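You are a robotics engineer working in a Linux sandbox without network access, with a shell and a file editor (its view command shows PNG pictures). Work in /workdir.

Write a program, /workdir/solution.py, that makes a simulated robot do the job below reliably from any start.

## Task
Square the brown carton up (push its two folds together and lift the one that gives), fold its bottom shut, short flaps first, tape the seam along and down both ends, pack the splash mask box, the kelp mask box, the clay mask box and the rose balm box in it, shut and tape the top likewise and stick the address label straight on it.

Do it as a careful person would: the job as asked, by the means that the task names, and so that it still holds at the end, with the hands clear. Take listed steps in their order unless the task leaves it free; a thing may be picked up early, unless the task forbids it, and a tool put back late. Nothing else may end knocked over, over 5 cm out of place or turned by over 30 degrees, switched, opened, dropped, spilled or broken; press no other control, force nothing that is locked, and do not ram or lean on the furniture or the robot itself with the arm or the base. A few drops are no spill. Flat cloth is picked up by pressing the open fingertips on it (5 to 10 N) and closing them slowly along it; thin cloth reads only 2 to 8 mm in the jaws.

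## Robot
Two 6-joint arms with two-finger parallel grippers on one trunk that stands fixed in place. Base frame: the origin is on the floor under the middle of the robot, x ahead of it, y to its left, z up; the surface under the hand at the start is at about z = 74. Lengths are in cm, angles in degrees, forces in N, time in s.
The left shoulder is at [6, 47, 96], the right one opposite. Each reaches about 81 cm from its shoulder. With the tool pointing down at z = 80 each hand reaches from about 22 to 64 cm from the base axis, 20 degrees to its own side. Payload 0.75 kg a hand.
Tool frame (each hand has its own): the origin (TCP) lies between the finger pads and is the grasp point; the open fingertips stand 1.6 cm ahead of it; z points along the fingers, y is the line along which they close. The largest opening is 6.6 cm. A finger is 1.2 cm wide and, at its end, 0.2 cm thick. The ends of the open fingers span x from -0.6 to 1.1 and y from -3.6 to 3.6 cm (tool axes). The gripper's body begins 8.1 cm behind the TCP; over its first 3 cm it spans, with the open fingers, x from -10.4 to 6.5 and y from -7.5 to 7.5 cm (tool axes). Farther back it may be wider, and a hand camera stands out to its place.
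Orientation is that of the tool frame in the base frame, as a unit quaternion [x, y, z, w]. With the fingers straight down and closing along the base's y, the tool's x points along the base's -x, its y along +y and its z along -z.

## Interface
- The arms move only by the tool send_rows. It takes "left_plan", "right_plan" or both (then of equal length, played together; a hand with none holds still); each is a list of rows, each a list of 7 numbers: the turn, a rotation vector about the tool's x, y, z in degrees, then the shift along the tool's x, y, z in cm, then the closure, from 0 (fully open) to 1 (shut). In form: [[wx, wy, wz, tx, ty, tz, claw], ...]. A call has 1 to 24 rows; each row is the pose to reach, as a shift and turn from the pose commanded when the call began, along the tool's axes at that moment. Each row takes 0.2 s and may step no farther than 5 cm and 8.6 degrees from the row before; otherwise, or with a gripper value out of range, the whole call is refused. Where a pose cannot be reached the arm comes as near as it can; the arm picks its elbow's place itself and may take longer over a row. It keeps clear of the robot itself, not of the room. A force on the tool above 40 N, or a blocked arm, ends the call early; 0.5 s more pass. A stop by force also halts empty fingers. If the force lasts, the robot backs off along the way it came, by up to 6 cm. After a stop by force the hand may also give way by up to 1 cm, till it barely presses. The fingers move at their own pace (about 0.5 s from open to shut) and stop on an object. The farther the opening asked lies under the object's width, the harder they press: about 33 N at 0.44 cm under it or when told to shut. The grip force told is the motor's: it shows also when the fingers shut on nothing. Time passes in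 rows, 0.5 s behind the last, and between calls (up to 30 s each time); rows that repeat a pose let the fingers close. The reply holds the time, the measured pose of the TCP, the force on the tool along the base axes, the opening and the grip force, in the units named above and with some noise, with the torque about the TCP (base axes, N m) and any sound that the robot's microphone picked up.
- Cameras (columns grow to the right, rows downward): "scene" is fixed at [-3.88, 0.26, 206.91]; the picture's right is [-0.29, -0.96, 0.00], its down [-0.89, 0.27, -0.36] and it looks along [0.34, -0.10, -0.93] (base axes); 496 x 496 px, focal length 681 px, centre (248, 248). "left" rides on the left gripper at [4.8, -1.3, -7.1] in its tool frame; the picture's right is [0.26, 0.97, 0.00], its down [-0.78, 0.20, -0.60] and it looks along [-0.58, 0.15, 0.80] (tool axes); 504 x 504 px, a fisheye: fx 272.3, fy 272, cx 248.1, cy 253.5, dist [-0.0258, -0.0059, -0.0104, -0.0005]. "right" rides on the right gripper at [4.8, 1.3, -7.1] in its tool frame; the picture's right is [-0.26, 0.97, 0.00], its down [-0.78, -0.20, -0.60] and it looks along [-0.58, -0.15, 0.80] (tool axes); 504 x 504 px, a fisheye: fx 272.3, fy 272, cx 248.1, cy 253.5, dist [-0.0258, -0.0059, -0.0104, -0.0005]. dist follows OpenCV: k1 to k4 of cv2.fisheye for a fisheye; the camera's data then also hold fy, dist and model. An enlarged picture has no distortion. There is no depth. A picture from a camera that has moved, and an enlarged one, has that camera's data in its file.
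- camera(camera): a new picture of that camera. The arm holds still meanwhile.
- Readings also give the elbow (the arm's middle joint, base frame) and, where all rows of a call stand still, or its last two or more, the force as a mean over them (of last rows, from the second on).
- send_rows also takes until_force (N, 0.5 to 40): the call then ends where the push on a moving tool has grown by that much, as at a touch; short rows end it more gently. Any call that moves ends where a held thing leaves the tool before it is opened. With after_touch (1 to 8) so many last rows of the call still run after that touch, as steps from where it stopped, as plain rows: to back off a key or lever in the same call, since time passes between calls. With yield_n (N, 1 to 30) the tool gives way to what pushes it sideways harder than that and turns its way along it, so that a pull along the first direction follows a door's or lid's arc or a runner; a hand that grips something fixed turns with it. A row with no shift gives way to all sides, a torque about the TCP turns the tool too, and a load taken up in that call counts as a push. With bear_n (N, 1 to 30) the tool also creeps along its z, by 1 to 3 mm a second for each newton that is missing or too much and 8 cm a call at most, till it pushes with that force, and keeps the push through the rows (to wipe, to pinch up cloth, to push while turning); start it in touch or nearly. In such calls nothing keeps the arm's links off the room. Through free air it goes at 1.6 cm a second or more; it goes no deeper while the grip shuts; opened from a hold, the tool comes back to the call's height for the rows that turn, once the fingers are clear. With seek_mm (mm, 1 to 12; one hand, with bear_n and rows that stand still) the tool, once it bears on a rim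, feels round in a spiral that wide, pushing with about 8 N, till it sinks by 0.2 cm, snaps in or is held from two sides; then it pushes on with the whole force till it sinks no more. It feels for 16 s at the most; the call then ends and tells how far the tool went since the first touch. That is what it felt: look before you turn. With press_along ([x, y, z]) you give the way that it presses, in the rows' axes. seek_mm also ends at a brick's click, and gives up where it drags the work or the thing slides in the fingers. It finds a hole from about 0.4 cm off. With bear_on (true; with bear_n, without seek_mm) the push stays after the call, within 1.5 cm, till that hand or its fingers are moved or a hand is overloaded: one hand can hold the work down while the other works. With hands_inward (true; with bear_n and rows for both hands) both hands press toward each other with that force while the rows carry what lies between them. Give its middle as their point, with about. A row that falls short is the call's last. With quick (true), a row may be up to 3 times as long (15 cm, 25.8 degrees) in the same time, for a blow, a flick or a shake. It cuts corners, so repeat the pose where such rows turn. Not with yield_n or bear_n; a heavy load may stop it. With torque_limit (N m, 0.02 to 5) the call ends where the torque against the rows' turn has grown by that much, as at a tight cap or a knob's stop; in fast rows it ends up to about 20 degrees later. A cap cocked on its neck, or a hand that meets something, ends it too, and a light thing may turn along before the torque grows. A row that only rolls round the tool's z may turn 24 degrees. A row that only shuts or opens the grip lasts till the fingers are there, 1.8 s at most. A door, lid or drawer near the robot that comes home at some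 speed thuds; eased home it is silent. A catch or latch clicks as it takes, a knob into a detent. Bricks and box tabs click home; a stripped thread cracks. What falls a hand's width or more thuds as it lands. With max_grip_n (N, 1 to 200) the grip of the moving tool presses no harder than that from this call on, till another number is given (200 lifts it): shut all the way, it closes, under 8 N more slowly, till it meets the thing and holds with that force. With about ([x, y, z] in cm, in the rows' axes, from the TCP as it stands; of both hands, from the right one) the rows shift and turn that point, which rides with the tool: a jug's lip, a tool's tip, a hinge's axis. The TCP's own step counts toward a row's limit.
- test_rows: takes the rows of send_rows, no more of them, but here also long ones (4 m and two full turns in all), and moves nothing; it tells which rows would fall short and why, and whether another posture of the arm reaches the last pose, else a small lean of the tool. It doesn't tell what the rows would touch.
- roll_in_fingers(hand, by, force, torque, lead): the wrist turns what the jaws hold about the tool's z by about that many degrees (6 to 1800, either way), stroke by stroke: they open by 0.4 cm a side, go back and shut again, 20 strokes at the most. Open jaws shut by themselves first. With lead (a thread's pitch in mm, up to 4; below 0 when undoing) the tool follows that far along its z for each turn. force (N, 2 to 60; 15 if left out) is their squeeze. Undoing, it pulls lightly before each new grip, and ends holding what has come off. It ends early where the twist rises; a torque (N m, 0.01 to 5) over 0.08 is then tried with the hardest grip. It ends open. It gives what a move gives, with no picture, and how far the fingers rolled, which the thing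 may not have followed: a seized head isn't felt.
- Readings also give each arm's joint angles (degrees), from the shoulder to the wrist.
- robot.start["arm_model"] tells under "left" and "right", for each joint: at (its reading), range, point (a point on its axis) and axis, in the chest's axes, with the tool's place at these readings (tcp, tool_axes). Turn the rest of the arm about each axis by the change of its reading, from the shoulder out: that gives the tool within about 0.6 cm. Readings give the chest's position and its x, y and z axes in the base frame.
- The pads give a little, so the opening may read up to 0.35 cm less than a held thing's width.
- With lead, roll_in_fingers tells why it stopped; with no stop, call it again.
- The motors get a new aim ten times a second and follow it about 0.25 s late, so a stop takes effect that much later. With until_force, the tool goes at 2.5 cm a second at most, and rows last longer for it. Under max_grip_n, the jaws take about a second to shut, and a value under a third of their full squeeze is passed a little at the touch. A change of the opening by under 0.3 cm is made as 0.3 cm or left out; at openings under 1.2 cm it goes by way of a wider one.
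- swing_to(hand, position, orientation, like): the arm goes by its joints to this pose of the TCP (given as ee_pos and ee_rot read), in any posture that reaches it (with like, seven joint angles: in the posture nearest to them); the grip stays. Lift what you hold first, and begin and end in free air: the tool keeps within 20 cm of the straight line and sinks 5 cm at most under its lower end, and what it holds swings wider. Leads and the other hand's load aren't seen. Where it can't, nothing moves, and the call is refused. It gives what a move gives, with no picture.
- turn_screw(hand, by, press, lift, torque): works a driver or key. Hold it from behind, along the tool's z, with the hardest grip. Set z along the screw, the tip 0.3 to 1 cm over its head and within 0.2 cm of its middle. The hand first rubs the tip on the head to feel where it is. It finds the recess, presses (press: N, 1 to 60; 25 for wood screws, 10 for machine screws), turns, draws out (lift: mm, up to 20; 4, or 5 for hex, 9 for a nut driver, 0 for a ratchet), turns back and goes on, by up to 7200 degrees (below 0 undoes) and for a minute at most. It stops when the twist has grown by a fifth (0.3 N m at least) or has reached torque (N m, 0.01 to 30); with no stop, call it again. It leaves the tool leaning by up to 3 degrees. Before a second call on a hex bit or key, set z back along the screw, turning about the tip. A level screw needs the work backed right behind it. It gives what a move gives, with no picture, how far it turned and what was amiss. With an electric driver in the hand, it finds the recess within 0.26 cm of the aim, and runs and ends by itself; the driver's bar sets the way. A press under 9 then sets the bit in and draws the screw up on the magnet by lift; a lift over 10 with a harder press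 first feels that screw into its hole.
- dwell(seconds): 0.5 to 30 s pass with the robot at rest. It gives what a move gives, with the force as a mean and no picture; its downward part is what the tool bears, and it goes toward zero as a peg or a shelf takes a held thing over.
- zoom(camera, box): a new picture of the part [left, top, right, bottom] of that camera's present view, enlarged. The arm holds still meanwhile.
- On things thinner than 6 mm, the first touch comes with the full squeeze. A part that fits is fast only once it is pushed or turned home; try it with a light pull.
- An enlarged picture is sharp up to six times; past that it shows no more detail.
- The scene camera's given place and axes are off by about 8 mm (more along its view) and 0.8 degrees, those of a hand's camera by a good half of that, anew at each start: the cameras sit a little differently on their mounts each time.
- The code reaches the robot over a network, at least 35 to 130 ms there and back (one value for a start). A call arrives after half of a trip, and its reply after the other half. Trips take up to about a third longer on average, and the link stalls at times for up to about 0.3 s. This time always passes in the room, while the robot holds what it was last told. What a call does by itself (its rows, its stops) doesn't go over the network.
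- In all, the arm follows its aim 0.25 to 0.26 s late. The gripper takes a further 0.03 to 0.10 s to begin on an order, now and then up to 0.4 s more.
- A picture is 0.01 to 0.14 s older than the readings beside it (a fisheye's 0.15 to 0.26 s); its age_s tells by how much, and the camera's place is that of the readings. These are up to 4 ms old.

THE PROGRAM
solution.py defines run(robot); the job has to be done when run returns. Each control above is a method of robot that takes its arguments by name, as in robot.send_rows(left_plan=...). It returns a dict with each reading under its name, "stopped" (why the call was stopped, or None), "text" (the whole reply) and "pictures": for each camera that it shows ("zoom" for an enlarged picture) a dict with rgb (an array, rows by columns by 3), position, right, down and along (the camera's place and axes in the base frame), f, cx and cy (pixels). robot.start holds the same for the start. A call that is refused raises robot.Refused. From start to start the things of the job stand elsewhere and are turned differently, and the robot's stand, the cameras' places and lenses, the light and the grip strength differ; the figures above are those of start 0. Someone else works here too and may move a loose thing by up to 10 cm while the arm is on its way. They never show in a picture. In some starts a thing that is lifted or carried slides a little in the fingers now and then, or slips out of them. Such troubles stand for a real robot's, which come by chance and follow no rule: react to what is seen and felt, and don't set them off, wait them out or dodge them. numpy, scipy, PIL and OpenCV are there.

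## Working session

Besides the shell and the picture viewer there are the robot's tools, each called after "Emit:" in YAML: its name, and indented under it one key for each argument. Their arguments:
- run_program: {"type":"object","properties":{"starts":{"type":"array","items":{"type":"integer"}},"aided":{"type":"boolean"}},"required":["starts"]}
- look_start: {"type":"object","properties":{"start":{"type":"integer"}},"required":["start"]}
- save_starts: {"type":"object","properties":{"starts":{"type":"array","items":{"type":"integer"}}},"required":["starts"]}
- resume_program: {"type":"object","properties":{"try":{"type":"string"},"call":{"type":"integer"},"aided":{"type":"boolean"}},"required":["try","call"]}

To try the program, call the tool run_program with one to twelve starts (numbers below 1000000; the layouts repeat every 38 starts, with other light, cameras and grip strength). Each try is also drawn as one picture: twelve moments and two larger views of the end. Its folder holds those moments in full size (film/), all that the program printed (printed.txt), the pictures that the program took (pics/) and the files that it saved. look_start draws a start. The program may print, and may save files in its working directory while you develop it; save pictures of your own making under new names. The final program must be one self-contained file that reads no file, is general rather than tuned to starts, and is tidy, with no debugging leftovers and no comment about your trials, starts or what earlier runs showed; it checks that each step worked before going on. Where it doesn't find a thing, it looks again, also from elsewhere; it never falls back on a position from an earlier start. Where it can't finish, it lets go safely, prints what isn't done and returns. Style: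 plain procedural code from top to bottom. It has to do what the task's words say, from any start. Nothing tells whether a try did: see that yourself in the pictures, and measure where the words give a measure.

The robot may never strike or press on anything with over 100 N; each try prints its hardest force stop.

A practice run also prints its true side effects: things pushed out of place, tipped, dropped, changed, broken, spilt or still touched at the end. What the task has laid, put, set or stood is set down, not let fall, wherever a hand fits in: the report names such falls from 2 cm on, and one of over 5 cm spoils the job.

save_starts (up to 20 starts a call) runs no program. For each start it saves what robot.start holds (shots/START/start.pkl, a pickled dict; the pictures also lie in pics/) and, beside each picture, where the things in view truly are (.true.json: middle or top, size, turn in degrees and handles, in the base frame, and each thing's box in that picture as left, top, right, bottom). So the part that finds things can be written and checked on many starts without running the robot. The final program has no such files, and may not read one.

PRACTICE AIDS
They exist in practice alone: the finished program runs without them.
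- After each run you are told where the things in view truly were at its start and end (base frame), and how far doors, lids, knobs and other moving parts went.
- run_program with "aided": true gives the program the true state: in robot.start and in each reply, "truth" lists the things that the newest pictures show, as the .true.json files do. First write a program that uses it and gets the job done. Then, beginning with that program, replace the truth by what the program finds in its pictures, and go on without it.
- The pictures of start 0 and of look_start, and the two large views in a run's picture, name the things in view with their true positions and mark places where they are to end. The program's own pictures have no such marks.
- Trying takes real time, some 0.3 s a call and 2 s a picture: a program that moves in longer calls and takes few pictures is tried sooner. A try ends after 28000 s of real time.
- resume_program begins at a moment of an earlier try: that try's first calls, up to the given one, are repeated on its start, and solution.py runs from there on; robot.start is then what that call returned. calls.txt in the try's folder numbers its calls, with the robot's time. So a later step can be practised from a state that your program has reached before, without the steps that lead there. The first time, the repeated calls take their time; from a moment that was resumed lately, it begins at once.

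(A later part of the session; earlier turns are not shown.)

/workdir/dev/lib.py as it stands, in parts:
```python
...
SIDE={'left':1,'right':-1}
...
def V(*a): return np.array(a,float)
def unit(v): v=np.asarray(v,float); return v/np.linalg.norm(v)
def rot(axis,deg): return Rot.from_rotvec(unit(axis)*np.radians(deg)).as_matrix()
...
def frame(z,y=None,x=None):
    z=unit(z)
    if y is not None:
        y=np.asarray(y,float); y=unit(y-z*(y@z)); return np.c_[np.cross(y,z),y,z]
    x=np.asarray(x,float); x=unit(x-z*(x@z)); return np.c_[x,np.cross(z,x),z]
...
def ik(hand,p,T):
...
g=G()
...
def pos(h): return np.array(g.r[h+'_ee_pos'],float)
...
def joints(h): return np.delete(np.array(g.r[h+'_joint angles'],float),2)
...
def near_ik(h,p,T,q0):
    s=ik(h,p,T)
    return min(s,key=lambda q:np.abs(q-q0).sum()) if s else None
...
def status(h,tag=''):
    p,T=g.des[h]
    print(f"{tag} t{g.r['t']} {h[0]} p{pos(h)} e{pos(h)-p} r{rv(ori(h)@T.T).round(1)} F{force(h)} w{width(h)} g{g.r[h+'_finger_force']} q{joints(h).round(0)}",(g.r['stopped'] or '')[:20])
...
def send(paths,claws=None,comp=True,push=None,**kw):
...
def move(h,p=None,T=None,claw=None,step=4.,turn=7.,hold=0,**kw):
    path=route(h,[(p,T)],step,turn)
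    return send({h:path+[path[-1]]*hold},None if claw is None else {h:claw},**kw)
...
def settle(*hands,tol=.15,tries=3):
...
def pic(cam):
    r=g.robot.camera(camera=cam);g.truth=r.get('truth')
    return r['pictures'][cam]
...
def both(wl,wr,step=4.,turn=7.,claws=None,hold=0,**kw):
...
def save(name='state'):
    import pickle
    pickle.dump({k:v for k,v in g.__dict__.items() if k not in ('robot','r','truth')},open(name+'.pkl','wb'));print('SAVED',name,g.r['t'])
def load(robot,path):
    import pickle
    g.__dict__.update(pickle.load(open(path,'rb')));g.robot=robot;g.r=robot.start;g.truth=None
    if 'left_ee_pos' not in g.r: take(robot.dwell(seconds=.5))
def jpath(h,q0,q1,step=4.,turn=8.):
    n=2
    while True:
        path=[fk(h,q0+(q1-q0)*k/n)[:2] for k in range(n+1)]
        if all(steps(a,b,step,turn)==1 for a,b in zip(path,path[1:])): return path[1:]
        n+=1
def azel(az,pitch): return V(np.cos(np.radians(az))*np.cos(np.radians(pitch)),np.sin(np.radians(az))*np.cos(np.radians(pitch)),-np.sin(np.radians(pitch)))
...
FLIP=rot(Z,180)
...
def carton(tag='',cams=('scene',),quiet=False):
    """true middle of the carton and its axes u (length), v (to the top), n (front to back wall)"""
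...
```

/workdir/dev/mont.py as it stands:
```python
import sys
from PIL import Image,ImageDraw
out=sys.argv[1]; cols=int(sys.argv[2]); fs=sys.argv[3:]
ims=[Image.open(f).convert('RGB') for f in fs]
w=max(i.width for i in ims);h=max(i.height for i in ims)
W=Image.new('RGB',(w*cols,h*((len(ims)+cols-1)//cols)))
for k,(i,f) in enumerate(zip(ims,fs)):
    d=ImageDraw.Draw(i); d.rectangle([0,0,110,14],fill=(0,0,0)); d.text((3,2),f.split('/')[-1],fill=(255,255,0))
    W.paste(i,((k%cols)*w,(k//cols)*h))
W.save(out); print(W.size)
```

Emit:
resume_program:
  try: "038_start24"
  call: 79
  aided: true

```text
start 24: the program ran to its end; ended at 117 s after 21 calls; force stops 0; side effects: none; picture: runs/046_start24/film.png
truly, at the start (base frame, cm): brown carton middle [46.2, -3.3, 74.2], turned -90.0 degrees; splash mask box middle [47.6, 17.2, 76.3], turned 78.0 degrees; brown carton inside top [41.2, -3.3, 81.8], turned -90.0 degrees; kelp mask box middle [65.0, 14.0, 75.8], turned 129.0 degrees; clay mask box middle [46.6, 33.3, 76.3], turned -170.0 degrees; rose balm box middle [32.3, 23.3, 75.6], turned 86.0 degrees; address label middle [57.7, 27.8, 81.5], turned -90.0 degrees; brown carton front bottom flap middle [36.8, -3.3, 74.2], turned to 0.0 degrees (shut 90.0, open 0.0); brown carton back bottom flap middle [36.8, -18.2, 75.1], turned to 0.0 degrees (shut 90.0, open 0.0); brown carton left bottom flap middle [37.2, 0.3, 74.8], turned to 0.0 degrees (shut 90.0, open 0.0); brown carton back wall middle [46.2, -18.2, 75.1], turned to 178.0 degrees (shut 90.0, open 0.0); brown carton left wall middle [46.2, 0.3, 74.8], turned to 2.0 degrees (shut 90.0, open 0.0); label feeder middle [60.3, 27.7, 77.7], turned -90.0 degrees; small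 pink bowl middle [38.2, 51.7, 75.8], turned -90.0 degrees; brown carton front top flap middle [55.6, -3.3, 74.2], turned to 0.0 degrees (shut 90.0, open 0.0); brown carton left top flap middle [55.2, 0.3, 74.8], turned to 0.0 degrees (shut 90.0, open 0.0)
truly, at the end (base frame, cm): brown carton middle [45.2, -12.4, 74.2], turned -113.0 degrees; splash mask box middle [40.8, 29.9, 76.3], turned 90.0 degrees; kelp mask box middle [65.0, 14.0, 75.8], turned 129.0 degrees; clay mask box middle [47.7, 33.6, 76.3], turned -163.0 degrees; rose balm box middle [32.3, 23.3, 75.6], turned 86.0 degrees; address label middle [57.7, 27.8, 81.5], turned -90.0 degrees; brown carton back bottom flap middle [35.9, -10.2, 89.4], turned to 0.1 degrees (shut 90.0, open 0.0); brown carton back wall middle [44.5, -13.9, 89.5], turned to 96.4 degrees (shut 90.0, open 0.0); label feeder middle [60.3, 27.7, 77.7], turned -90.0 degrees; brown carton left bottom flap middle [40.9, 0.6, 81.8], turned to 1.2 degrees (shut 90.0, open 0.0); brown carton back top flap middle [53.2, -17.5, 89.4], turned to 0.2 degrees (shut 90.0, open 0.0); brown carton right bottom flap middle [32.3, -19.8, 81.8], turned to 1.4 degrees (shut 90.0, open 0.0); brown carton left wall middle [49.2, -2.8, 81.8], turned to 83.6 degrees (shut 90.0, open 0.0); brown carton right wall middle [40.5, -23.4, 81.8], turned to 83.6 degrees (shut 90.0, open 0.0); brown carton front bottom flap middle [36.5, -8.7, 74.2], turned to 0.6 degrees (shut 90.0, open 0.0); brown carton left top flap middle [57.5, -6.3, 81.8], turned to 0.0 degrees (shut 90.0, open 0.0)
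truly, parts that move: brown carton front bottom flap turns from 90 (shut) to 0 (open) degrees: 0 at the start, 0 to 5.4 on the way, 0.6 at the end; brown carton back bottom flap turns from 90 (shut) to 0 (open) degrees: 0 at the start, 0 to 3.1 on the way, 0.1 at the end; brown carton left bottom flap turns from 90 (shut) to 0 (open) degrees: 0 at the start, 0 to 1.3 on the way, 1.2 at the end; brown carton back wall turns from 90 (shut) to 0 (open) degrees: 178 at the start, 45 to 178 on the way, 96.4 at the end; brown carton left wall turns from 90 (shut) to 0 (open) degrees: 2 at the start, 2 to 135 on the way, 83.6 at the end; brown carton front top flap turns from 90 (shut) to 0 (open) degrees: 0 at the start, 0 to 0 on the way, 0 at the end; brown carton left top flap turns from 90 (shut) to 0 (open) degrees: 0 at the start, 0 to 0 on the way, 0 at the end; brown carton right wall turns from 90 (shut) to 0 (open) degrees: 83.8 at the start, 83.6 to 135 on the way, 83.6 at the end
 94.8 mid [46.3 -1.3 81.8] u [-0.06 -1.    0.  ] v [ 1.   -0.06  0.  ] th 83.8 bk=0 bl=0 br=0 tk=0 tl=0 tr=0 
  ! 103.1 {'right hand out of reach, approached as far as the arm can': "row 1 (row 1: the arm would meet the robot's body; short by 0.3 cm and 0.0 degrees)"}
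  ! 103.9 {'right hand out of reach, approached as far as the arm can': "row 1 (row 1: the arm would meet the robot's body; short by 2.8 cm and 5.0 degrees)"}
  ! 104.8 {'right hand out of reach, approached as far as the arm can': "row 1 (row 1: the arm would meet the robot's body; short by 2.7 cm and 5.0 degrees)"}
 t104.8 r p[28.8  -1.89 91.8 ] e[-0.78  1.19  2.3 ] r[ 2.3 -3.3  2.1] F[-5.8  6.8 34.5] w5.98 g0.0 q[ 86.  45.  92. -94.  91.  50.] 
SAVED state 104.8
 t109.3 r p[40.48 -3.79 89.08] e[-0.08 -0.04 -0.42] r[-0.3  0.1  0.3] F[-0.3  2.4 -2.1] w6.59 g0.1 q[  72.   49.   89. -101.   80.   48.] 
 109.3 mid [57.3 -5.4 80.1] u [-0.44 -0.9   0.  ] v [ 0.9  -0.44 -0.  ] th 129.5 bf=1 bk=0 bl=1 br=2 tr=0 
 t110.8 r p[40.4  -3.63 89.13] e[-0.16  0.12 -0.37] r[-0.   0.3  0.7] F[1.8 1.3 0.7] w0.25 g30.4 q[  72.   48.   89. -101.   80.   48.] 
 110.8 mid [55.5 -9.2 81.8] u [-0.44 -0.9   0.  ] v [ 0.9  -0.44  0.  ] th 94.6 bf=1 bk=3 bl=1 br=2 tk=0 tr=0 
SAVED held 110.8
 112.0 mid [54.8 -8.6 83.4] u [-0.47 -0.88  0.01] v [ 0.88 -0.46 -0.12] th 88.7 bf=1 bk=0 bl=1 br=2 tk=0 
  ! 116.8 {'stopped': 'stopped in row 13 (right hand): the held thing left the tool; the commanded pose is now the measured one'}
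 t116.8 r p[ 36.52  -8.   102.12] e[0. 0. 0.] r[-0.   1.4  0.3] F[1.  1.7 0.4] w0.0 g23.5 q[ 58.  22.  69. -15.  82. -28.] stopped in row 13 (r
 116.8 mid [ 44.9 -13.1  81.8] u [-0.39 -0.92  0.  ] v [ 0.92 -0.39  0.  ] th 83.6 bf=1 bk=0 bl=1 br=1 tk=0 
SAVED hang 116.8
```

```bash
cd /workdir; python3 dev/mont.py view/a.png 3 $(ls runs/046_start24/pics/*.png | tail -6)
```

```text
(1512, 1008)
```

View /workdir/view/a.png

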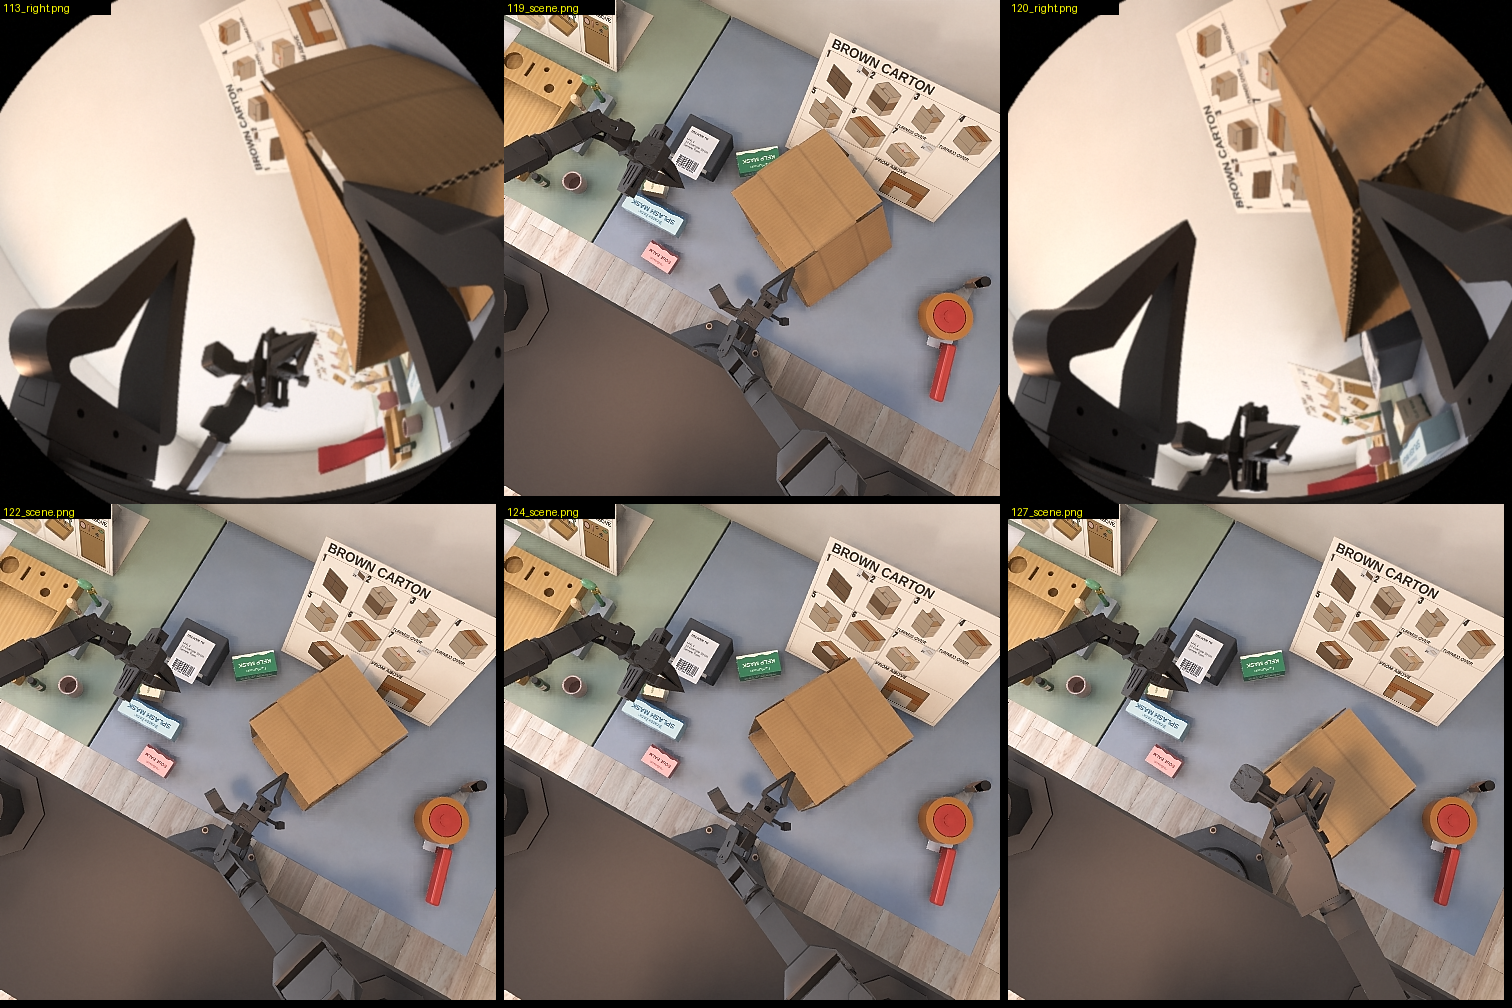

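```bash
cd /workdir; wc dev/lib.py; ls runs | tail -5
```

```text
  321  1058 16575 dev/lib.py
042_start24
043_start24
044_start24
045_start24
046_start24
```

```bash
cd /workdir; cat dev/lib.py
```

```text
import time
import numpy as np
import cv2
from scipy.spatial.transform import Rotation as Rot
np.set_printoptions(precision=2,suppress=True,linewidth=170)
SIDE={'left':1,'right':-1}
LIM=np.array([[-175,175],[-104,70],[2,178],[-175,175],[-105,126],[-175,175]],float)
X,Y,Z=np.eye(3)
def V(*a): return np.array(a,float)
def unit(v): v=np.asarray(v,float); return v/np.linalg.norm(v)
def rot(axis,deg): return Rot.from_rotvec(unit(axis)*np.radians(deg)).as_matrix()
def rv(M): return np.degrees(Rot.from_matrix(M).as_rotvec())
def from_rv(v): return Rot.from_rotvec(np.radians(v)).as_matrix()
def frame(z,y=None,x=None):
    z=unit(z)
    if y is not None:
        y=np.asarray(y,float); y=unit(y-z*(y@z)); return np.c_[np.cross(y,z),y,z]
    x=np.asarray(x,float); x=unit(x-z*(x@z)); return np.c_[x,np.cross(z,x),z]
DOWN=frame(-Z,y=Y)
def down(yaw=0): return rot(Z,yaw)@DOWN
def fk(hand,q):
    s=-SIDE[hand]
    R1=rot(Z,s*q[0]);R2=R1@rot(Y,q[1]);e=V(6,47*SIDE[hand],96)+R2@V(5.95,0,30)
    R3=R2@rot(Y,q[2]);w=e+R3@V(0,0,30)
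    T=R3@rot(Z,s*q[3])@rot(Y,q[4])@rot(Z,s*q[5])
    return w+T@V(0,0,20),T,e,w
def ik(hand,p,T):
    s=-SIDE[hand];w=np.asarray(p)-20*T[:,2]-V(6,47*SIDE[hand],96)
    a=np.hypot(5.95,30);b=30.;d=np.linalg.norm(w)
    if d>a+b or d<3: return []
    off=np.degrees(np.arctan2(5.95,30))
    el=np.degrees(np.arccos((d*d-a*a-b*b)/(2*a*b)))
    q2=np.degrees(np.arctan2(np.hypot(w[0],w[1]),w[2]))-np.degrees(np.arccos((a*a+d*d-b*b)/(2*a*d)))-off
    q3=el+off;q1=s*np.degrees(np.arctan2(w[1],w[0]))
    M=(rot(Z,s*q1)@rot(Y,q2+q3)).T@T
    out=[]
    for f in (1,-1):
        q5=f*np.degrees(np.arccos(np.clip(M[2,2],-1,1)))
        q4=s*np.degrees(np.arctan2(f*M[1,2],f*M[0,2]));q6=s*np.degrees(np.arctan2(f*M[2,1],-f*M[2,0]))
        out.append(V(q1,q2,q3,q4,q5,q6))
    return out
def margin(q): return min((q-LIM[:,0]).min(),(LIM[:,1]-q).min())
class G: pass
g=G()
def take(r):
    g.r=r
    odd={k:v for k,v in r.items() if k not in ('text','pictures','truth','t') and v is not None and not any(w in k for w in ('ee_','force','torque','width','joint','elbow','chest','still press','stops so far','stopped in'))}
    if odd: print('  !',r['t'],str(odd)[:150])
    return r
def pos(h): return np.array(g.r[h+'_ee_pos'],float)
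def ori(h): return Rot.from_quat(g.r[h+'_ee_rot']).as_matrix()
def joints(h): return np.delete(np.array(g.r[h+'_joint angles'],float),2)
def force(h): return np.array(g.r[h+'_contact_force'],float)
def width(h): return g.r[h+'_width']
FRIC=V(.33,.68,.52,.25,.25,.35)
def near_ik(h,p,T,q0):
    s=ik(h,p,T)
    return min(s,key=lambda q:np.abs(q-q0).sum()) if s else None
def init(robot,claw=None):
    g.robot=robot;g.r=robot.start;g.truth=None
    if 'left_ee_pos' not in g.r: take(robot.dwell(seconds=.5))
    g.cmd={h:(pos(h),ori(h)) for h in SIDE};g.des=dict(g.cmd)
    g.lead={h:np.zeros(6) for h in SIDE};g.push={h:np.zeros(3) for h in SIDE}
    g.claw=claw or {h:(0. if width(h)>6.4 else 1.) for h in SIDE}
def status(h,tag=''):
    p,T=g.des[h]
    print(f"{tag} t{g.r['t']} {h[0]} p{pos(h)} e{pos(h)-p} r{rv(ori(h)@T.T).round(1)} F{force(h)} w{width(h)} g{g.r[h+'_finger_force']} q{joints(h).round(0)}",(g.r['stopped'] or '')[:20])
def interp(a,b,n):
    d=rv(b[1]@a[1].T)
    return [(a[0]+(b[0]-a[0])*k/n,from_rv(d*k/n)@a[1]) for k in range(1,n+1)]
def steps(a,b,step,turn):
    return max(1,int(np.ceil(max(np.linalg.norm(b[0]-a[0])/step,np.linalg.norm(rv(b[1]@a[1].T))/turn)-1e-6)))
STIFF=V(1.05,4,3.3,.5,1.2,.3)*1.35
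def sag(h,q,F):
    if not np.any(F): return 0
    T=fk(h,q)[1];return jac(h,q).T@np.r_[F,np.cross(T[:,2]*.016,F)]/STIFF
def with_lead(h,path,comp,F):
    q=near_ik(h,*g.des[h],joints(h));q=joints(h) if q is None else q
    lead=g.lead[h];out=[]
    for (p,T),f in zip(path,F):
        qn=near_ik(h,p,T,q)
        if qn is None: print('UNREACHABLE',h,p);out.append(((p,T),lead));continue
        if comp: lead=np.clip(lead+3*(qn-q),-FRIC,FRIC)
        q=qn;out.append((fk(h,q+lead+sag(h,q,f))[:2],lead))
    return out
def send(paths,claws=None,comp=True,push=None,**kw):
    n=max(len(v) for v in paths.values());rows={}
    for h,path in paths.items():
        path=path+[path[-1]]*(n-len(path))
        cl=(claws or {}).get(h,g.claw[h])
        cl=list(cl)+[cl[-1]]*(n-len(cl)) if hasattr(cl,'__len__') else [cl]*n
        F=np.asarray((push or {}).get(h,g.push[h]),float)
        if F.ndim==1: F=[g.push[h]+(F-g.push[h])*(k+1)/n for k in range(n)]
        g.push[h]=F[-1]
        rows[h]=[(d,c,l,k) for d,(c,l),k in zip(path,with_lead(h,path,comp,F),cl)]
    prev={h:(g.des[h],g.cmd[h],g.lead[h],g.claw[h]) for h in paths};full={h:[] for h in paths}
    for i in range(n):
        m=max(steps(prev[h][1],rows[h][i][1],4.9,8.5) for h in paths)
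        for h in paths:
            r=rows[h][i]
            full[h]+=[(d,c,r[2],r[3]) for d,c in zip(interp(prev[h][0],r[0],m),interp(prev[h][1],r[1],m))];prev[h]=r
    n=len(full[h])
    for i in range(0,n,24):
        plans={}
        for h in paths:
            p0,T0=g.cmd[h]
            plans[h+'_plan']=[[*map(float,rv(T0.T@T)),*map(float,T0.T@(p-p0)),float(c)] for _,(p,T),_,c in full[h][i:i+24]]
        take(g.robot.send_rows(**plans,**kw))
        for h in paths:
            part=full[h][i:i+24];start=g.cmd[h]
            g.des[h],g.cmd[h],g.lead[h],g.claw[h]=part[-1]
            if g.r['stopped']:
                fine=[c for a,b in zip([start]+[r[1] for r in part],[r[1] for r in part]) for c in [a]+interp(a,b,10)]
                g.cmd[h]=min(fine,key=lambda c:np.linalg.norm(c[0]-pos(h))+.1*np.linalg.norm(rv(c[1]@ori(h).T)))
                if np.linalg.norm(g.cmd[h][0]-pos(h))>1.5 or 'now the measured' in g.r['stopped']: g.cmd[h]=(pos(h),ori(h))
                g.des[h]=(pos(h),min((r[0] for r in part),key=lambda c:np.linalg.norm(rv(c[1]@ori(h).T)))[1]);g.lead[h]=np.zeros(6)
        if g.r['stopped']:
            for h in SIDE:
                g.push[h]=np.zeros(3)
                if h not in paths and np.linalg.norm(g.cmd[h][0]-pos(h))>1.2: g.cmd[h]=g.des[h]=(pos(h),ori(h))
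            return False
        if any(np.any(g.push[h]) for h in paths):
            import pickle
            for h in paths: pickle.dump((h,g.cmd[h],g.lead[h],pos(h),ori(h),joints(h),force(h),V(*g.r[h+'_torque'])),open('contact.pkl','ab'))
    return True
def route(h,wps,step=4.,turn=7.):
    a=g.des[h];path=[]
    for p,T in wps:
        b=(a[0] if p is None else np.asarray(p,float),a[1] if T is None else T)
        path+=interp(a,b,steps(a,b,step,turn));a=b
    return path
def move(h,p=None,T=None,claw=None,step=4.,turn=7.,hold=0,**kw):
    path=route(h,[(p,T)],step,turn)
    return send({h:path+[path[-1]]*hold},None if claw is None else {h:claw},**kw)
def shift(h,d,**kw): return move(h,g.des[h][0]+np.asarray(d,float),**kw)
def grip(h,c,**kw): return send({h:[g.des[h]]},{h:c},**kw)
def sync(h):
    q=near_ik(h,pos(h),ori(h),joints(h))
    g.cmd[h]=(pos(h),ori(h)) if q is None else fk(h,q+g.lead[h]+sag(h,q,g.push[h]))[:2]
    return q
def settle(*hands,tol=.15,tries=3):
    for _ in range(tries):
        todo={}
        for h in hands:
            p,T=g.des[h]
            if np.linalg.norm(pos(h)-p)<tol and np.linalg.norm(rv(ori(h)@T.T))<.8: continue
            q=near_ik(h,p,T,joints(h));qm=sync(h)
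            if q is None or qm is None: continue
            g.lead[h]=np.where(np.abs(q-qm)>.08,FRIC*np.sign(q-qm),g.lead[h]);todo[h]=[g.des[h]]
        if not todo: return
        send(todo)
def here(h):
    sync(h);g.des[h]=(pos(h),g.des[h][1])
def goto(h,p,T=None,tol=.15,tries=3,**kw):
    ok=move(h,p,T,**kw)
    if ok: settle(h,tol=tol,tries=tries)
    return ok
def swing(h,p,T,like=None):
    kw={} if like is None else {'like':[float(v) for v in np.insert(like,2,0)]}
    take(g.robot.swing_to(hand=h,position=[float(v) for v in p],orientation=[float(v) for v in Rot.from_matrix(T).as_quat()],**kw))
    g.cmd[h]=g.des[h]=(np.asarray(p,float),T);g.lead[h]=np.zeros(6)
def pic(cam):
    r=g.robot.camera(camera=cam);g.truth=r.get('truth')
    return r['pictures'][cam]
def zoom(cam,box):
    r=g.robot.zoom(camera=cam,box=[int(round(v)) for v in box]);g.truth=r.get('truth')
    return r['pictures']['zoom']
def camR(c): return np.c_[c['right'],c['down'],c['along']]
def project(c,P):
    q=(np.asarray(P,float)-c['position'])@camR(c)
    if c.get('model')=='fisheye':
        r=np.hypot(q[...,0],q[...,1])+1e-9;t=np.arctan2(r,q[...,2]);k=c['dist']
        s=t*(1+k[0]*t**2+k[1]*t**4+k[2]*t**6+k[3]*t**8)/r
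        return np.stack([c['cx']+c['f']*s*q[...,0],c['cy']+c['fy']*s*q[...,1]],-1)
    return np.stack([c['cx']+c['f']*q[...,0]/q[...,2],c['cy']+c.get('fy',c['f'])*q[...,1]/q[...,2]],-1)
def rays(c,uv):
    uv=np.asarray(uv,float);x=(uv[...,0]-c['cx'])/c['f'];y=(uv[...,1]-c['cy'])/c.get('fy',c['f'])
    if c.get('model')=='fisheye':
        d=np.hypot(x,y)+1e-9;t=d.copy();k=c['dist']
        for _ in range(12): t=np.minimum(d/(1+k[0]*t**2+k[1]*t**4+k[2]*t**6+k[3]*t**8),1.4)
        q=np.stack([x/d*np.sin(t),y/d*np.sin(t),np.cos(t)],-1)
    else:
        q=np.stack([x,y,np.ones_like(x)],-1);q/=np.linalg.norm(q,axis=-1,keepdims=True)
    return q@camR(c).T
def onplane(c,uv,z):
    d=rays(c,uv);return c['position']+d*((z-c['position'][2])/d[...,2])[...,None]
def zoom_at(c,cam,P,half):
    u=project(c,P);s=half*c['f']/np.linalg.norm(np.asarray(P)-c['position']);n=c['rgb'].shape[0]
    s=min(s,n/2-1);u=np.clip(u,s,n-s)
    return zoom(cam,[u[0]-s,u[1]-s,u[0]+s,u[1]+s])
def things(tr=None):
    tr=tr or g.truth or g.r.get('truth') or []
    return {t['name']:t for t in tr}
def cam_pose(h,eye,target,up):
    """tool pose that puts the hand camera at eye looking at target"""
    s=SIDE[h];C=np.c_[unit([.26*s,.97,0]),unit([-.78,.2*s,-.6]),unit([-.58,.15*s,.8])]
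    a=unit(np.asarray(target,float)-eye);d=unit(-np.asarray(up,float)+a*(a@up))
    U,_,Vt=np.linalg.svd(np.c_[np.cross(d,a),d,a]@C.T);T=U@Vt
    return np.asarray(eye)-T@V(4.8,-1.3*s,-7.1),T
def both(wl,wr,step=4.,turn=7.,claws=None,hold=0,**kw):
    a={h:g.des[h] for h in SIDE};paths={h:[] for h in SIDE}
    for l,r in zip(wl,wr):
        b={h:(a[h][0] if w[0] is None else np.asarray(w[0],float),a[h][1] if w[1] is None else w[1]) for h,w in (('left',l),('right',r))}
        n=max(steps(a[h],b[h],step,turn) for h in SIDE)
        for h in SIDE: paths[h]+=interp(a[h],b[h],n)
        a=b
    for h in SIDE: paths[h]+=[paths[h][-1]]*hold
    return send(paths,claws,**kw)
def tell(tag='',cam='scene'):
    c=pic(cam);t=things();o=[]
    for n,v in t.items():
        if n=='brown carton': o.append(f"C{v['centre']}y{v['yaw']}t{v['tilt']}")
        elif 'now' in v: o.append(''.join(w[0] for w in n.split()[2:])+f"={v['now']:.1f}")
        elif n=='red tape gun': o.append(f"G{v['centre']}y{v['yaw']}t{v['tilt']}")
    print(tag,g.r['t'],' '.join(sorted(o)).replace(', ',','))
    return c
def save(name='state'):
    import pickle
    pickle.dump({k:v for k,v in g.__dict__.items() if k not in ('robot','r','truth')},open(name+'.pkl','wb'));print('SAVED',name,g.r['t'])
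def load(robot,path):
    import pickle
    g.__dict__.update(pickle.load(open(path,'rb')));g.robot=robot;g.r=robot.start;g.truth=None
    if 'left_ee_pos' not in g.r: take(robot.dwell(seconds=.5))
def jpath(h,q0,q1,step=4.,turn=8.):
    n=2
    while True:
        path=[fk(h,q0+(q1-q0)*k/n)[:2] for k in range(n+1)]
        if all(steps(a,b,step,turn)==1 for a,b in zip(path,path[1:])): return path[1:]
        n+=1
def azel(az,pitch): return V(np.cos(np.radians(az))*np.cos(np.radians(pitch)),np.sin(np.radians(az))*np.cos(np.radians(pitch)),-np.sin(np.radians(pitch)))
def best(h,p,Ts):
    """of several equivalent orientations the one nearest in joint space"""
    o=[(np.abs(q-joints(h)).sum()+(1e4 if margin(q)<3 else 0)+(300 if abs(q[4])<15 else 0),i,q) for i,T in enumerate(Ts) for q in ik(h,p,T)]
    _,i,q=min(o,key=lambda a:a[0]);return Ts[i],q
FLIP=rot(Z,180)
def jmove(h,p,T,claw=None):
    q=best(h,p,[T])[1];q0=near_ik(h,*g.des[h],joints(h))
    if q[4]*q0[4]>0 and min(abs(q[4]),abs(q0[4]))>12: send({h:jpath(h,q0,q)},None if claw is None else {h:claw})
    else:
        if claw is not None: grip(h,claw)
        swing(h,p,T,q)
def touch(h,d,f=6,step=.4):
    ok=shift(h,d,step=step,until_force=f);return not ok
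def test(h,poses):
    p0,T0=g.cmd[h]
    return g.robot.test_rows(**{h+'_plan':[[*map(float,rv(T0.T@T)),*map(float,T0.T@(p-p0)),0.] for p,T in poses]})
def carton0(s):
    import json,glob
    for f in glob.glob(f'/workdir/shots/{s}/pics/000_*.true.json'):
        for t in json.load(open(f))['things']:
            if t['name']=='brown carton': return V(*t['centre'][:2],74),t['yaw']
def cframe(c,yaw):
    u=azel(yaw,0);v=np.cross(Z,u)
    return lambda a,b,h=0:c+a*u+b*v+h*Z
def bear(h,d,f,path=None,n=4,**kw):
    T=g.cmd[h][1]
    ok=send({h:path or [g.des[h]]*n},bear_n=f,press_along=[float(v) for v in T.T@unit(d)],**kw)
    return ok
PARK={'left':(V(30,28,104),down(0)),'right':(V(30,-34,104),down(0))}
def park():
    both([(V(*pos('left')[:2],max(104,pos('left')[2])),None),PARK['left']],[(V(*pos('right')[:2],max(104,pos('right')[2])),None),PARK['right']])
def jac(h,q):
    p,T=fk(h,q)[:2];J=np.zeros((6,6))
    for i in range(6):
        d=q.copy();d[i]+=.01;p2,T2=fk(h,d)[:2]
        J[:3,i]=(p2-p)/100/np.radians(.01);J[3:,i]=rv(T2@T.T)/.01
    return J
def thing0(s,name):
    import json,glob
    for f in glob.glob(f'/workdir/shots/{s}/pics/000_*.true.json'):
        for t in json.load(open(f))['things']:
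            if t['name']==name: return t
def carry(h,c,yaw,c2,yaw2,z=76.6):
    T=best(h,V(*c[:2],z),[down(yaw),down(yaw+180)])[0]
    move(h,V(*c[:2],90),T,claw=0);goto(h,V(*c[:2],82));move(h,V(*c[:2],z));grip(h,1);move(h,V(*c[:2],86))
    move(h,V(*c2[:2],86),rot(Z,yaw2-yaw)@T);move(h,V(*c2[:2],z+.1),step=2);grip(h,0);move(h,V(*c2[:2],90))
def gun_frame(t):
    from scipy.optimize import least_squares
    d=V(*t['handles'][0])-V(*t['centre']);best_=None
    def res(w):
        M=from_rv(w);A=M[:,0];y=azel(t['yaw'],0)
        return np.r_[(M@V(-9.34,-1.7,0)-d)/.05,(np.degrees(np.arccos(np.clip(M[2,2],-1,1)))-t['tilt'])/.3,(A[0]*y[1]-A[1]*y[0])/(.005*np.hypot(*A[:2])+.002)]
    r=least_squares(res,rv(ori('right')@g.K.T))
    return V(*t['centre']),from_rv(r.x)
def gun(tag=''):
    for cam in ('scene','right'):
        pic(cam);t=things().get('red tape gun')
        if t:
            c,M=gun_frame(t);T=ori('right');M0=T@g.K.T
            print(tag,g.r['t'],'roller',c+M@RP,'err',M0.T@(c+M@RP-pos('right'))-(RP-g.GP),'grip',M0.T@(c+M@g.GP-pos('right')),'rot',rv(M0.T@M).round(1),'axis',M[:,2]);return c,M
RP=V(14.15,-5.1,0)
def gframe(d,lean):
    r=np.radians(lean);A=-Z*np.cos(r)-d*np.sin(r);B=-d*np.cos(r)+Z*np.sin(r);return np.c_[A,B,np.cross(A,B)]
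def gpose(roller,d,lean):
    M=gframe(d,lean);return roller+M@(g.GP-RP),M@g.K
def turn_about(pose,point,axis,deg):
    M=rot(axis,deg);return point+M@(pose[0]-point),M@pose[1]
def gun_fit(tag=''):
    c,M=gun(tag);T=ori('right');M0=T@g.K.T;w=rv(M0.T@M);w[0]=0
    M=M0@from_rv(w);g.K=M.T@T;g.GP=M.T@(pos('right')-c)
def carton(tag='',cams=('scene',),quiet=False):
    """true middle of the carton and its axes u (length), v (to the top), n (front to back wall)"""
    t={}
    for cam in cams: pic(cam);t.update(things())
    th=None
    for n,s in (('left wall',1),('right wall',1),('back wall',-1)):
        if 'brown carton '+n in t: a=t['brown carton '+n]['now'];th=a if s>0 else 180-a
    r=np.radians(90 if th is None else th);c,s=np.cos(r),np.sin(r)
    W={'front':V(0,0,0),'back':V(14.9*c,0,14.9*s+.37),'left':V(-11+7.45*c-.185*s,0,.185+7.45*s+.185*c),'right':V(11+7.45*c+.185*s,0,.185+7.45*s-.185*c)}
    A=[];B=[];ang={}
    for n,v in t.items():
        w=n.split()
        if n=='brown carton': A.append(W['front']);B.append(v['centre'])
        elif n.startswith('brown carton') and w[-1]=='wall': A.append(W[w[2]]);B.append(v['centre'])
        elif n.startswith('brown carton') and w[-1]=='flap':
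            A.append(W[w[2]]+Y*(5.55 if w[2] in ('front','back') else 5.2)*(1 if w[3]=='top' else -1));B.append(v['pivot']);ang[w[3][0]+w[2][0].replace('b','k')]=round(v['now'])
    if len(A)<3: print(tag,'carton not seen',ang);return None
    A=np.array(A);B=np.array(B);U,S,Vt=np.linalg.svd((B-B.mean(0)).T@(A-A.mean(0)));M=U@np.diag([1,1,np.linalg.det(U@Vt)])@Vt
    mid=B.mean(0)+M@(W['back']/2-A.mean(0))
    if not quiet: print(tag,g.r['t'],'mid',mid.round(1),'u',M[:,0].round(2),'v',M[:,1].round(2),'th',th,' '.join(f'{k}={v}' for k,v in sorted(ang.items())),'' if S[1]>5 else 'POOR')
    g.ang=ang;return mid,M
```

```bash
cd /workdir; cat dev/mk.sh; cat > /tmp/t.py <<'E'
import sys; sys.path.insert(0,'/workdir/dev')
from lib import *
mid=V(46.3,-1.3,81.7);u=azel(-93,0);v=np.cross(Z,u)
for h,s in (('left',1),('right',-1)):
    for fl in (0,1):
        T0=frame(azel(-93 if s>0 else 87,18),x=-Z)@(FLIP if fl else np.eye(3))
        p0=mid-s*u*12.8
        for a in (0,30,60,90):
            M=rot(u,a)
            c=mid+V(-3*a/90,0,7.5*min(1,a/30))
            print(h,fl,a,(M@v).round(1),[q.round(0) for q in ik(h,c+M@(p0-mid),M@T0)])
E
python /tmp/t.py
```

```text
#!/bin/bash
# usage: mk.sh < experiment
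cd /workdir; cat dev/lib.py - > solution.py; python3 -m py_compile solution.py
left 0 0 [ 1.  -0.1  0. ] [array([  21.,   49.,   93.,   93.,   65., -139.]), array([ 21.,  49.,  93., -87., -65.,  41.])]
left 0 30 [ 0.9 -0.   0.5] [array([  23.,   34.,  105.,  103.,   59., -170.]), array([ 23.,  34., 105., -77., -59.,  10.])]
left 0 60 [ 0.5 -0.   0.9] [array([ 25.,  34., 113., 118.,  63., 148.]), array([ 25.,  34., 113., -62., -63., -32.])]
left 0 90 [0. 0. 1.] [array([ 26.,  38., 115., 128.,  73., 111.]), array([ 26.,  38., 115., -52., -73., -69.])]
left 1 0 [ 1.  -0.1  0. ] [array([21., 49., 93., 93., 65., 41.]), array([  21.,   49.,   93.,  -87.,  -65., -139.])]
left 1 30 [ 0.9 -0.   0.5] [array([ 23.,  34., 105., 103.,  59.,  10.]), array([  23.,   34.,  105.,  -77.,  -59., -170.])]
left 1 60 [ 0.5 -0.   0.9] [array([ 25.,  34., 113., 118.,  63., -32.]), array([ 25.,  34., 113., -62., -63., 148.])]
left 1 90 [0. 0. 1.] [array([ 26.,  38., 115., 128.,  73., -69.]), array([ 26.,  38., 115., -52., -73., 111.])]
right 0 0 [ 1.  -0.1  0. ] [array([  20.,   44.,  104.,  100.,   63., -147.]), array([ 20.,  44., 104., -80., -63.,  33.])]
right 0 30 [ 0.9 -0.   0.5] [array([  22.,   30.,  115.,  110.,   58., -177.]), array([ 22.,  30., 115., -70., -58.,   3.])]
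right 0 60 [ 0.5 -0.   0.9] [array([ 24.,  31., 122., 126.,  63., 141.]), array([ 24.,  31., 122., -54., -63., -39.])]
right 0 90 [0. 0. 1.] [array([ 26.,  35., 124., 135.,  75., 105.]), array([ 26.,  35., 124., -45., -75., -75.])]
right 1 0 [ 1.  -0.1  0. ] [array([ 20.,  44., 104., 100.,  63.,  33.]), array([  20.,   44.,  104.,  -80.,  -63., -147.])]
right 1 30 [ 0.9 -0.   0.5] [array([ 22.,  30., 115., 110.,  58.,   3.]), array([  22.,   30.,  115.,  -70.,  -58., -177.])]
right 1 60 [ 0.5 -0.   0.9] [array([ 24.,  31., 122., 126.,  63., -39.]), array([ 24.,  31., 122., -54., -63., 141.])]
right 1 90 [0. 0. 1.] [array([ 26.,  35., 124., 135.,  75., -75.]), array([ 26.,  35., 124., -45., -75., 105.])]
```

```bash
cd /workdir; dev/mk.sh <<'E'
def run(robot):
    load(robot,'/workdir/runs/038_start24/state.pkl')
    for h in SIDE: status(h)
    mid,M=carton('start');u=unit(M[:,0]*V(1,1,0));yaw=np.degrees(np.arctan2(u[1],u[0]))
    T0={'left':frame(azel(yaw,18),x=-Z),'right':frame(azel(yaw+180,18),x=-Z)}
    P=lambda h,d:mid-SIDE[h]*u*(11.2+1.55+d)+Z*.5
    for h in SIDE:
        move(h,V(*pos(h)[:2],max(102,pos(h)[2])),claw=0)
        q=ik(h,P(h,5)+Z*16,T0[h])[0]
        send({h:jpath(h,near_ik(h,*g.des[h],joints(h)),q)});status(h)
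    both([(P('left',3),None)],[(P('right',3),None)]);settle('left','right')
    both([(P('left',.3),None)],[(P('right',.3),None)],step=1);settle('left','right')
    for h in SIDE: status(h)
    carton('pre');pic('left');pic('right')
    both([(P('left',-1),None)],[(P('right',-1),None)],step=.4,hold=2)
    for h in SIDE: status(h)
    carton('sq')
    base={h:g.des[h] for h in SIDE}
    def at(h,a,c): R=rot(u,-a);return c+R@(base[h][0]-mid),R@base[h][1]
    c1=V(43,mid[1],91.5)
    for a,c in ((0,mid+Z*3),(30,c1),(60,c1),(90,c1),(90,c1-Z*3.5)):
        both([at('left',a,c)],[at('right',a,c)],step=2,turn=5)
        for h in SIDE: status(h)
        carton(f'a{a}')
    both([at('left',90,c1-Z*4.7)],[at('right',90,c1-Z*4.7)],step=.4,hold=2);carton('down')
    both([(g.des['left'][0]-u*4,None)],[(g.des['right'][0]+u*4,None)],step=1);carton('free')
    save()
E
```

```text
(no output)
```

Emit:
resume_program:
  try: "038"
  call: 79
  aided: true

```text
refused: try: one of 035_start24, 036_start24, 037_start24, 038_start24, 039_start24, 040_start24, 041_start24, 042_start24, 043_start24, 044_start24, 045_start24, 046_start24
```

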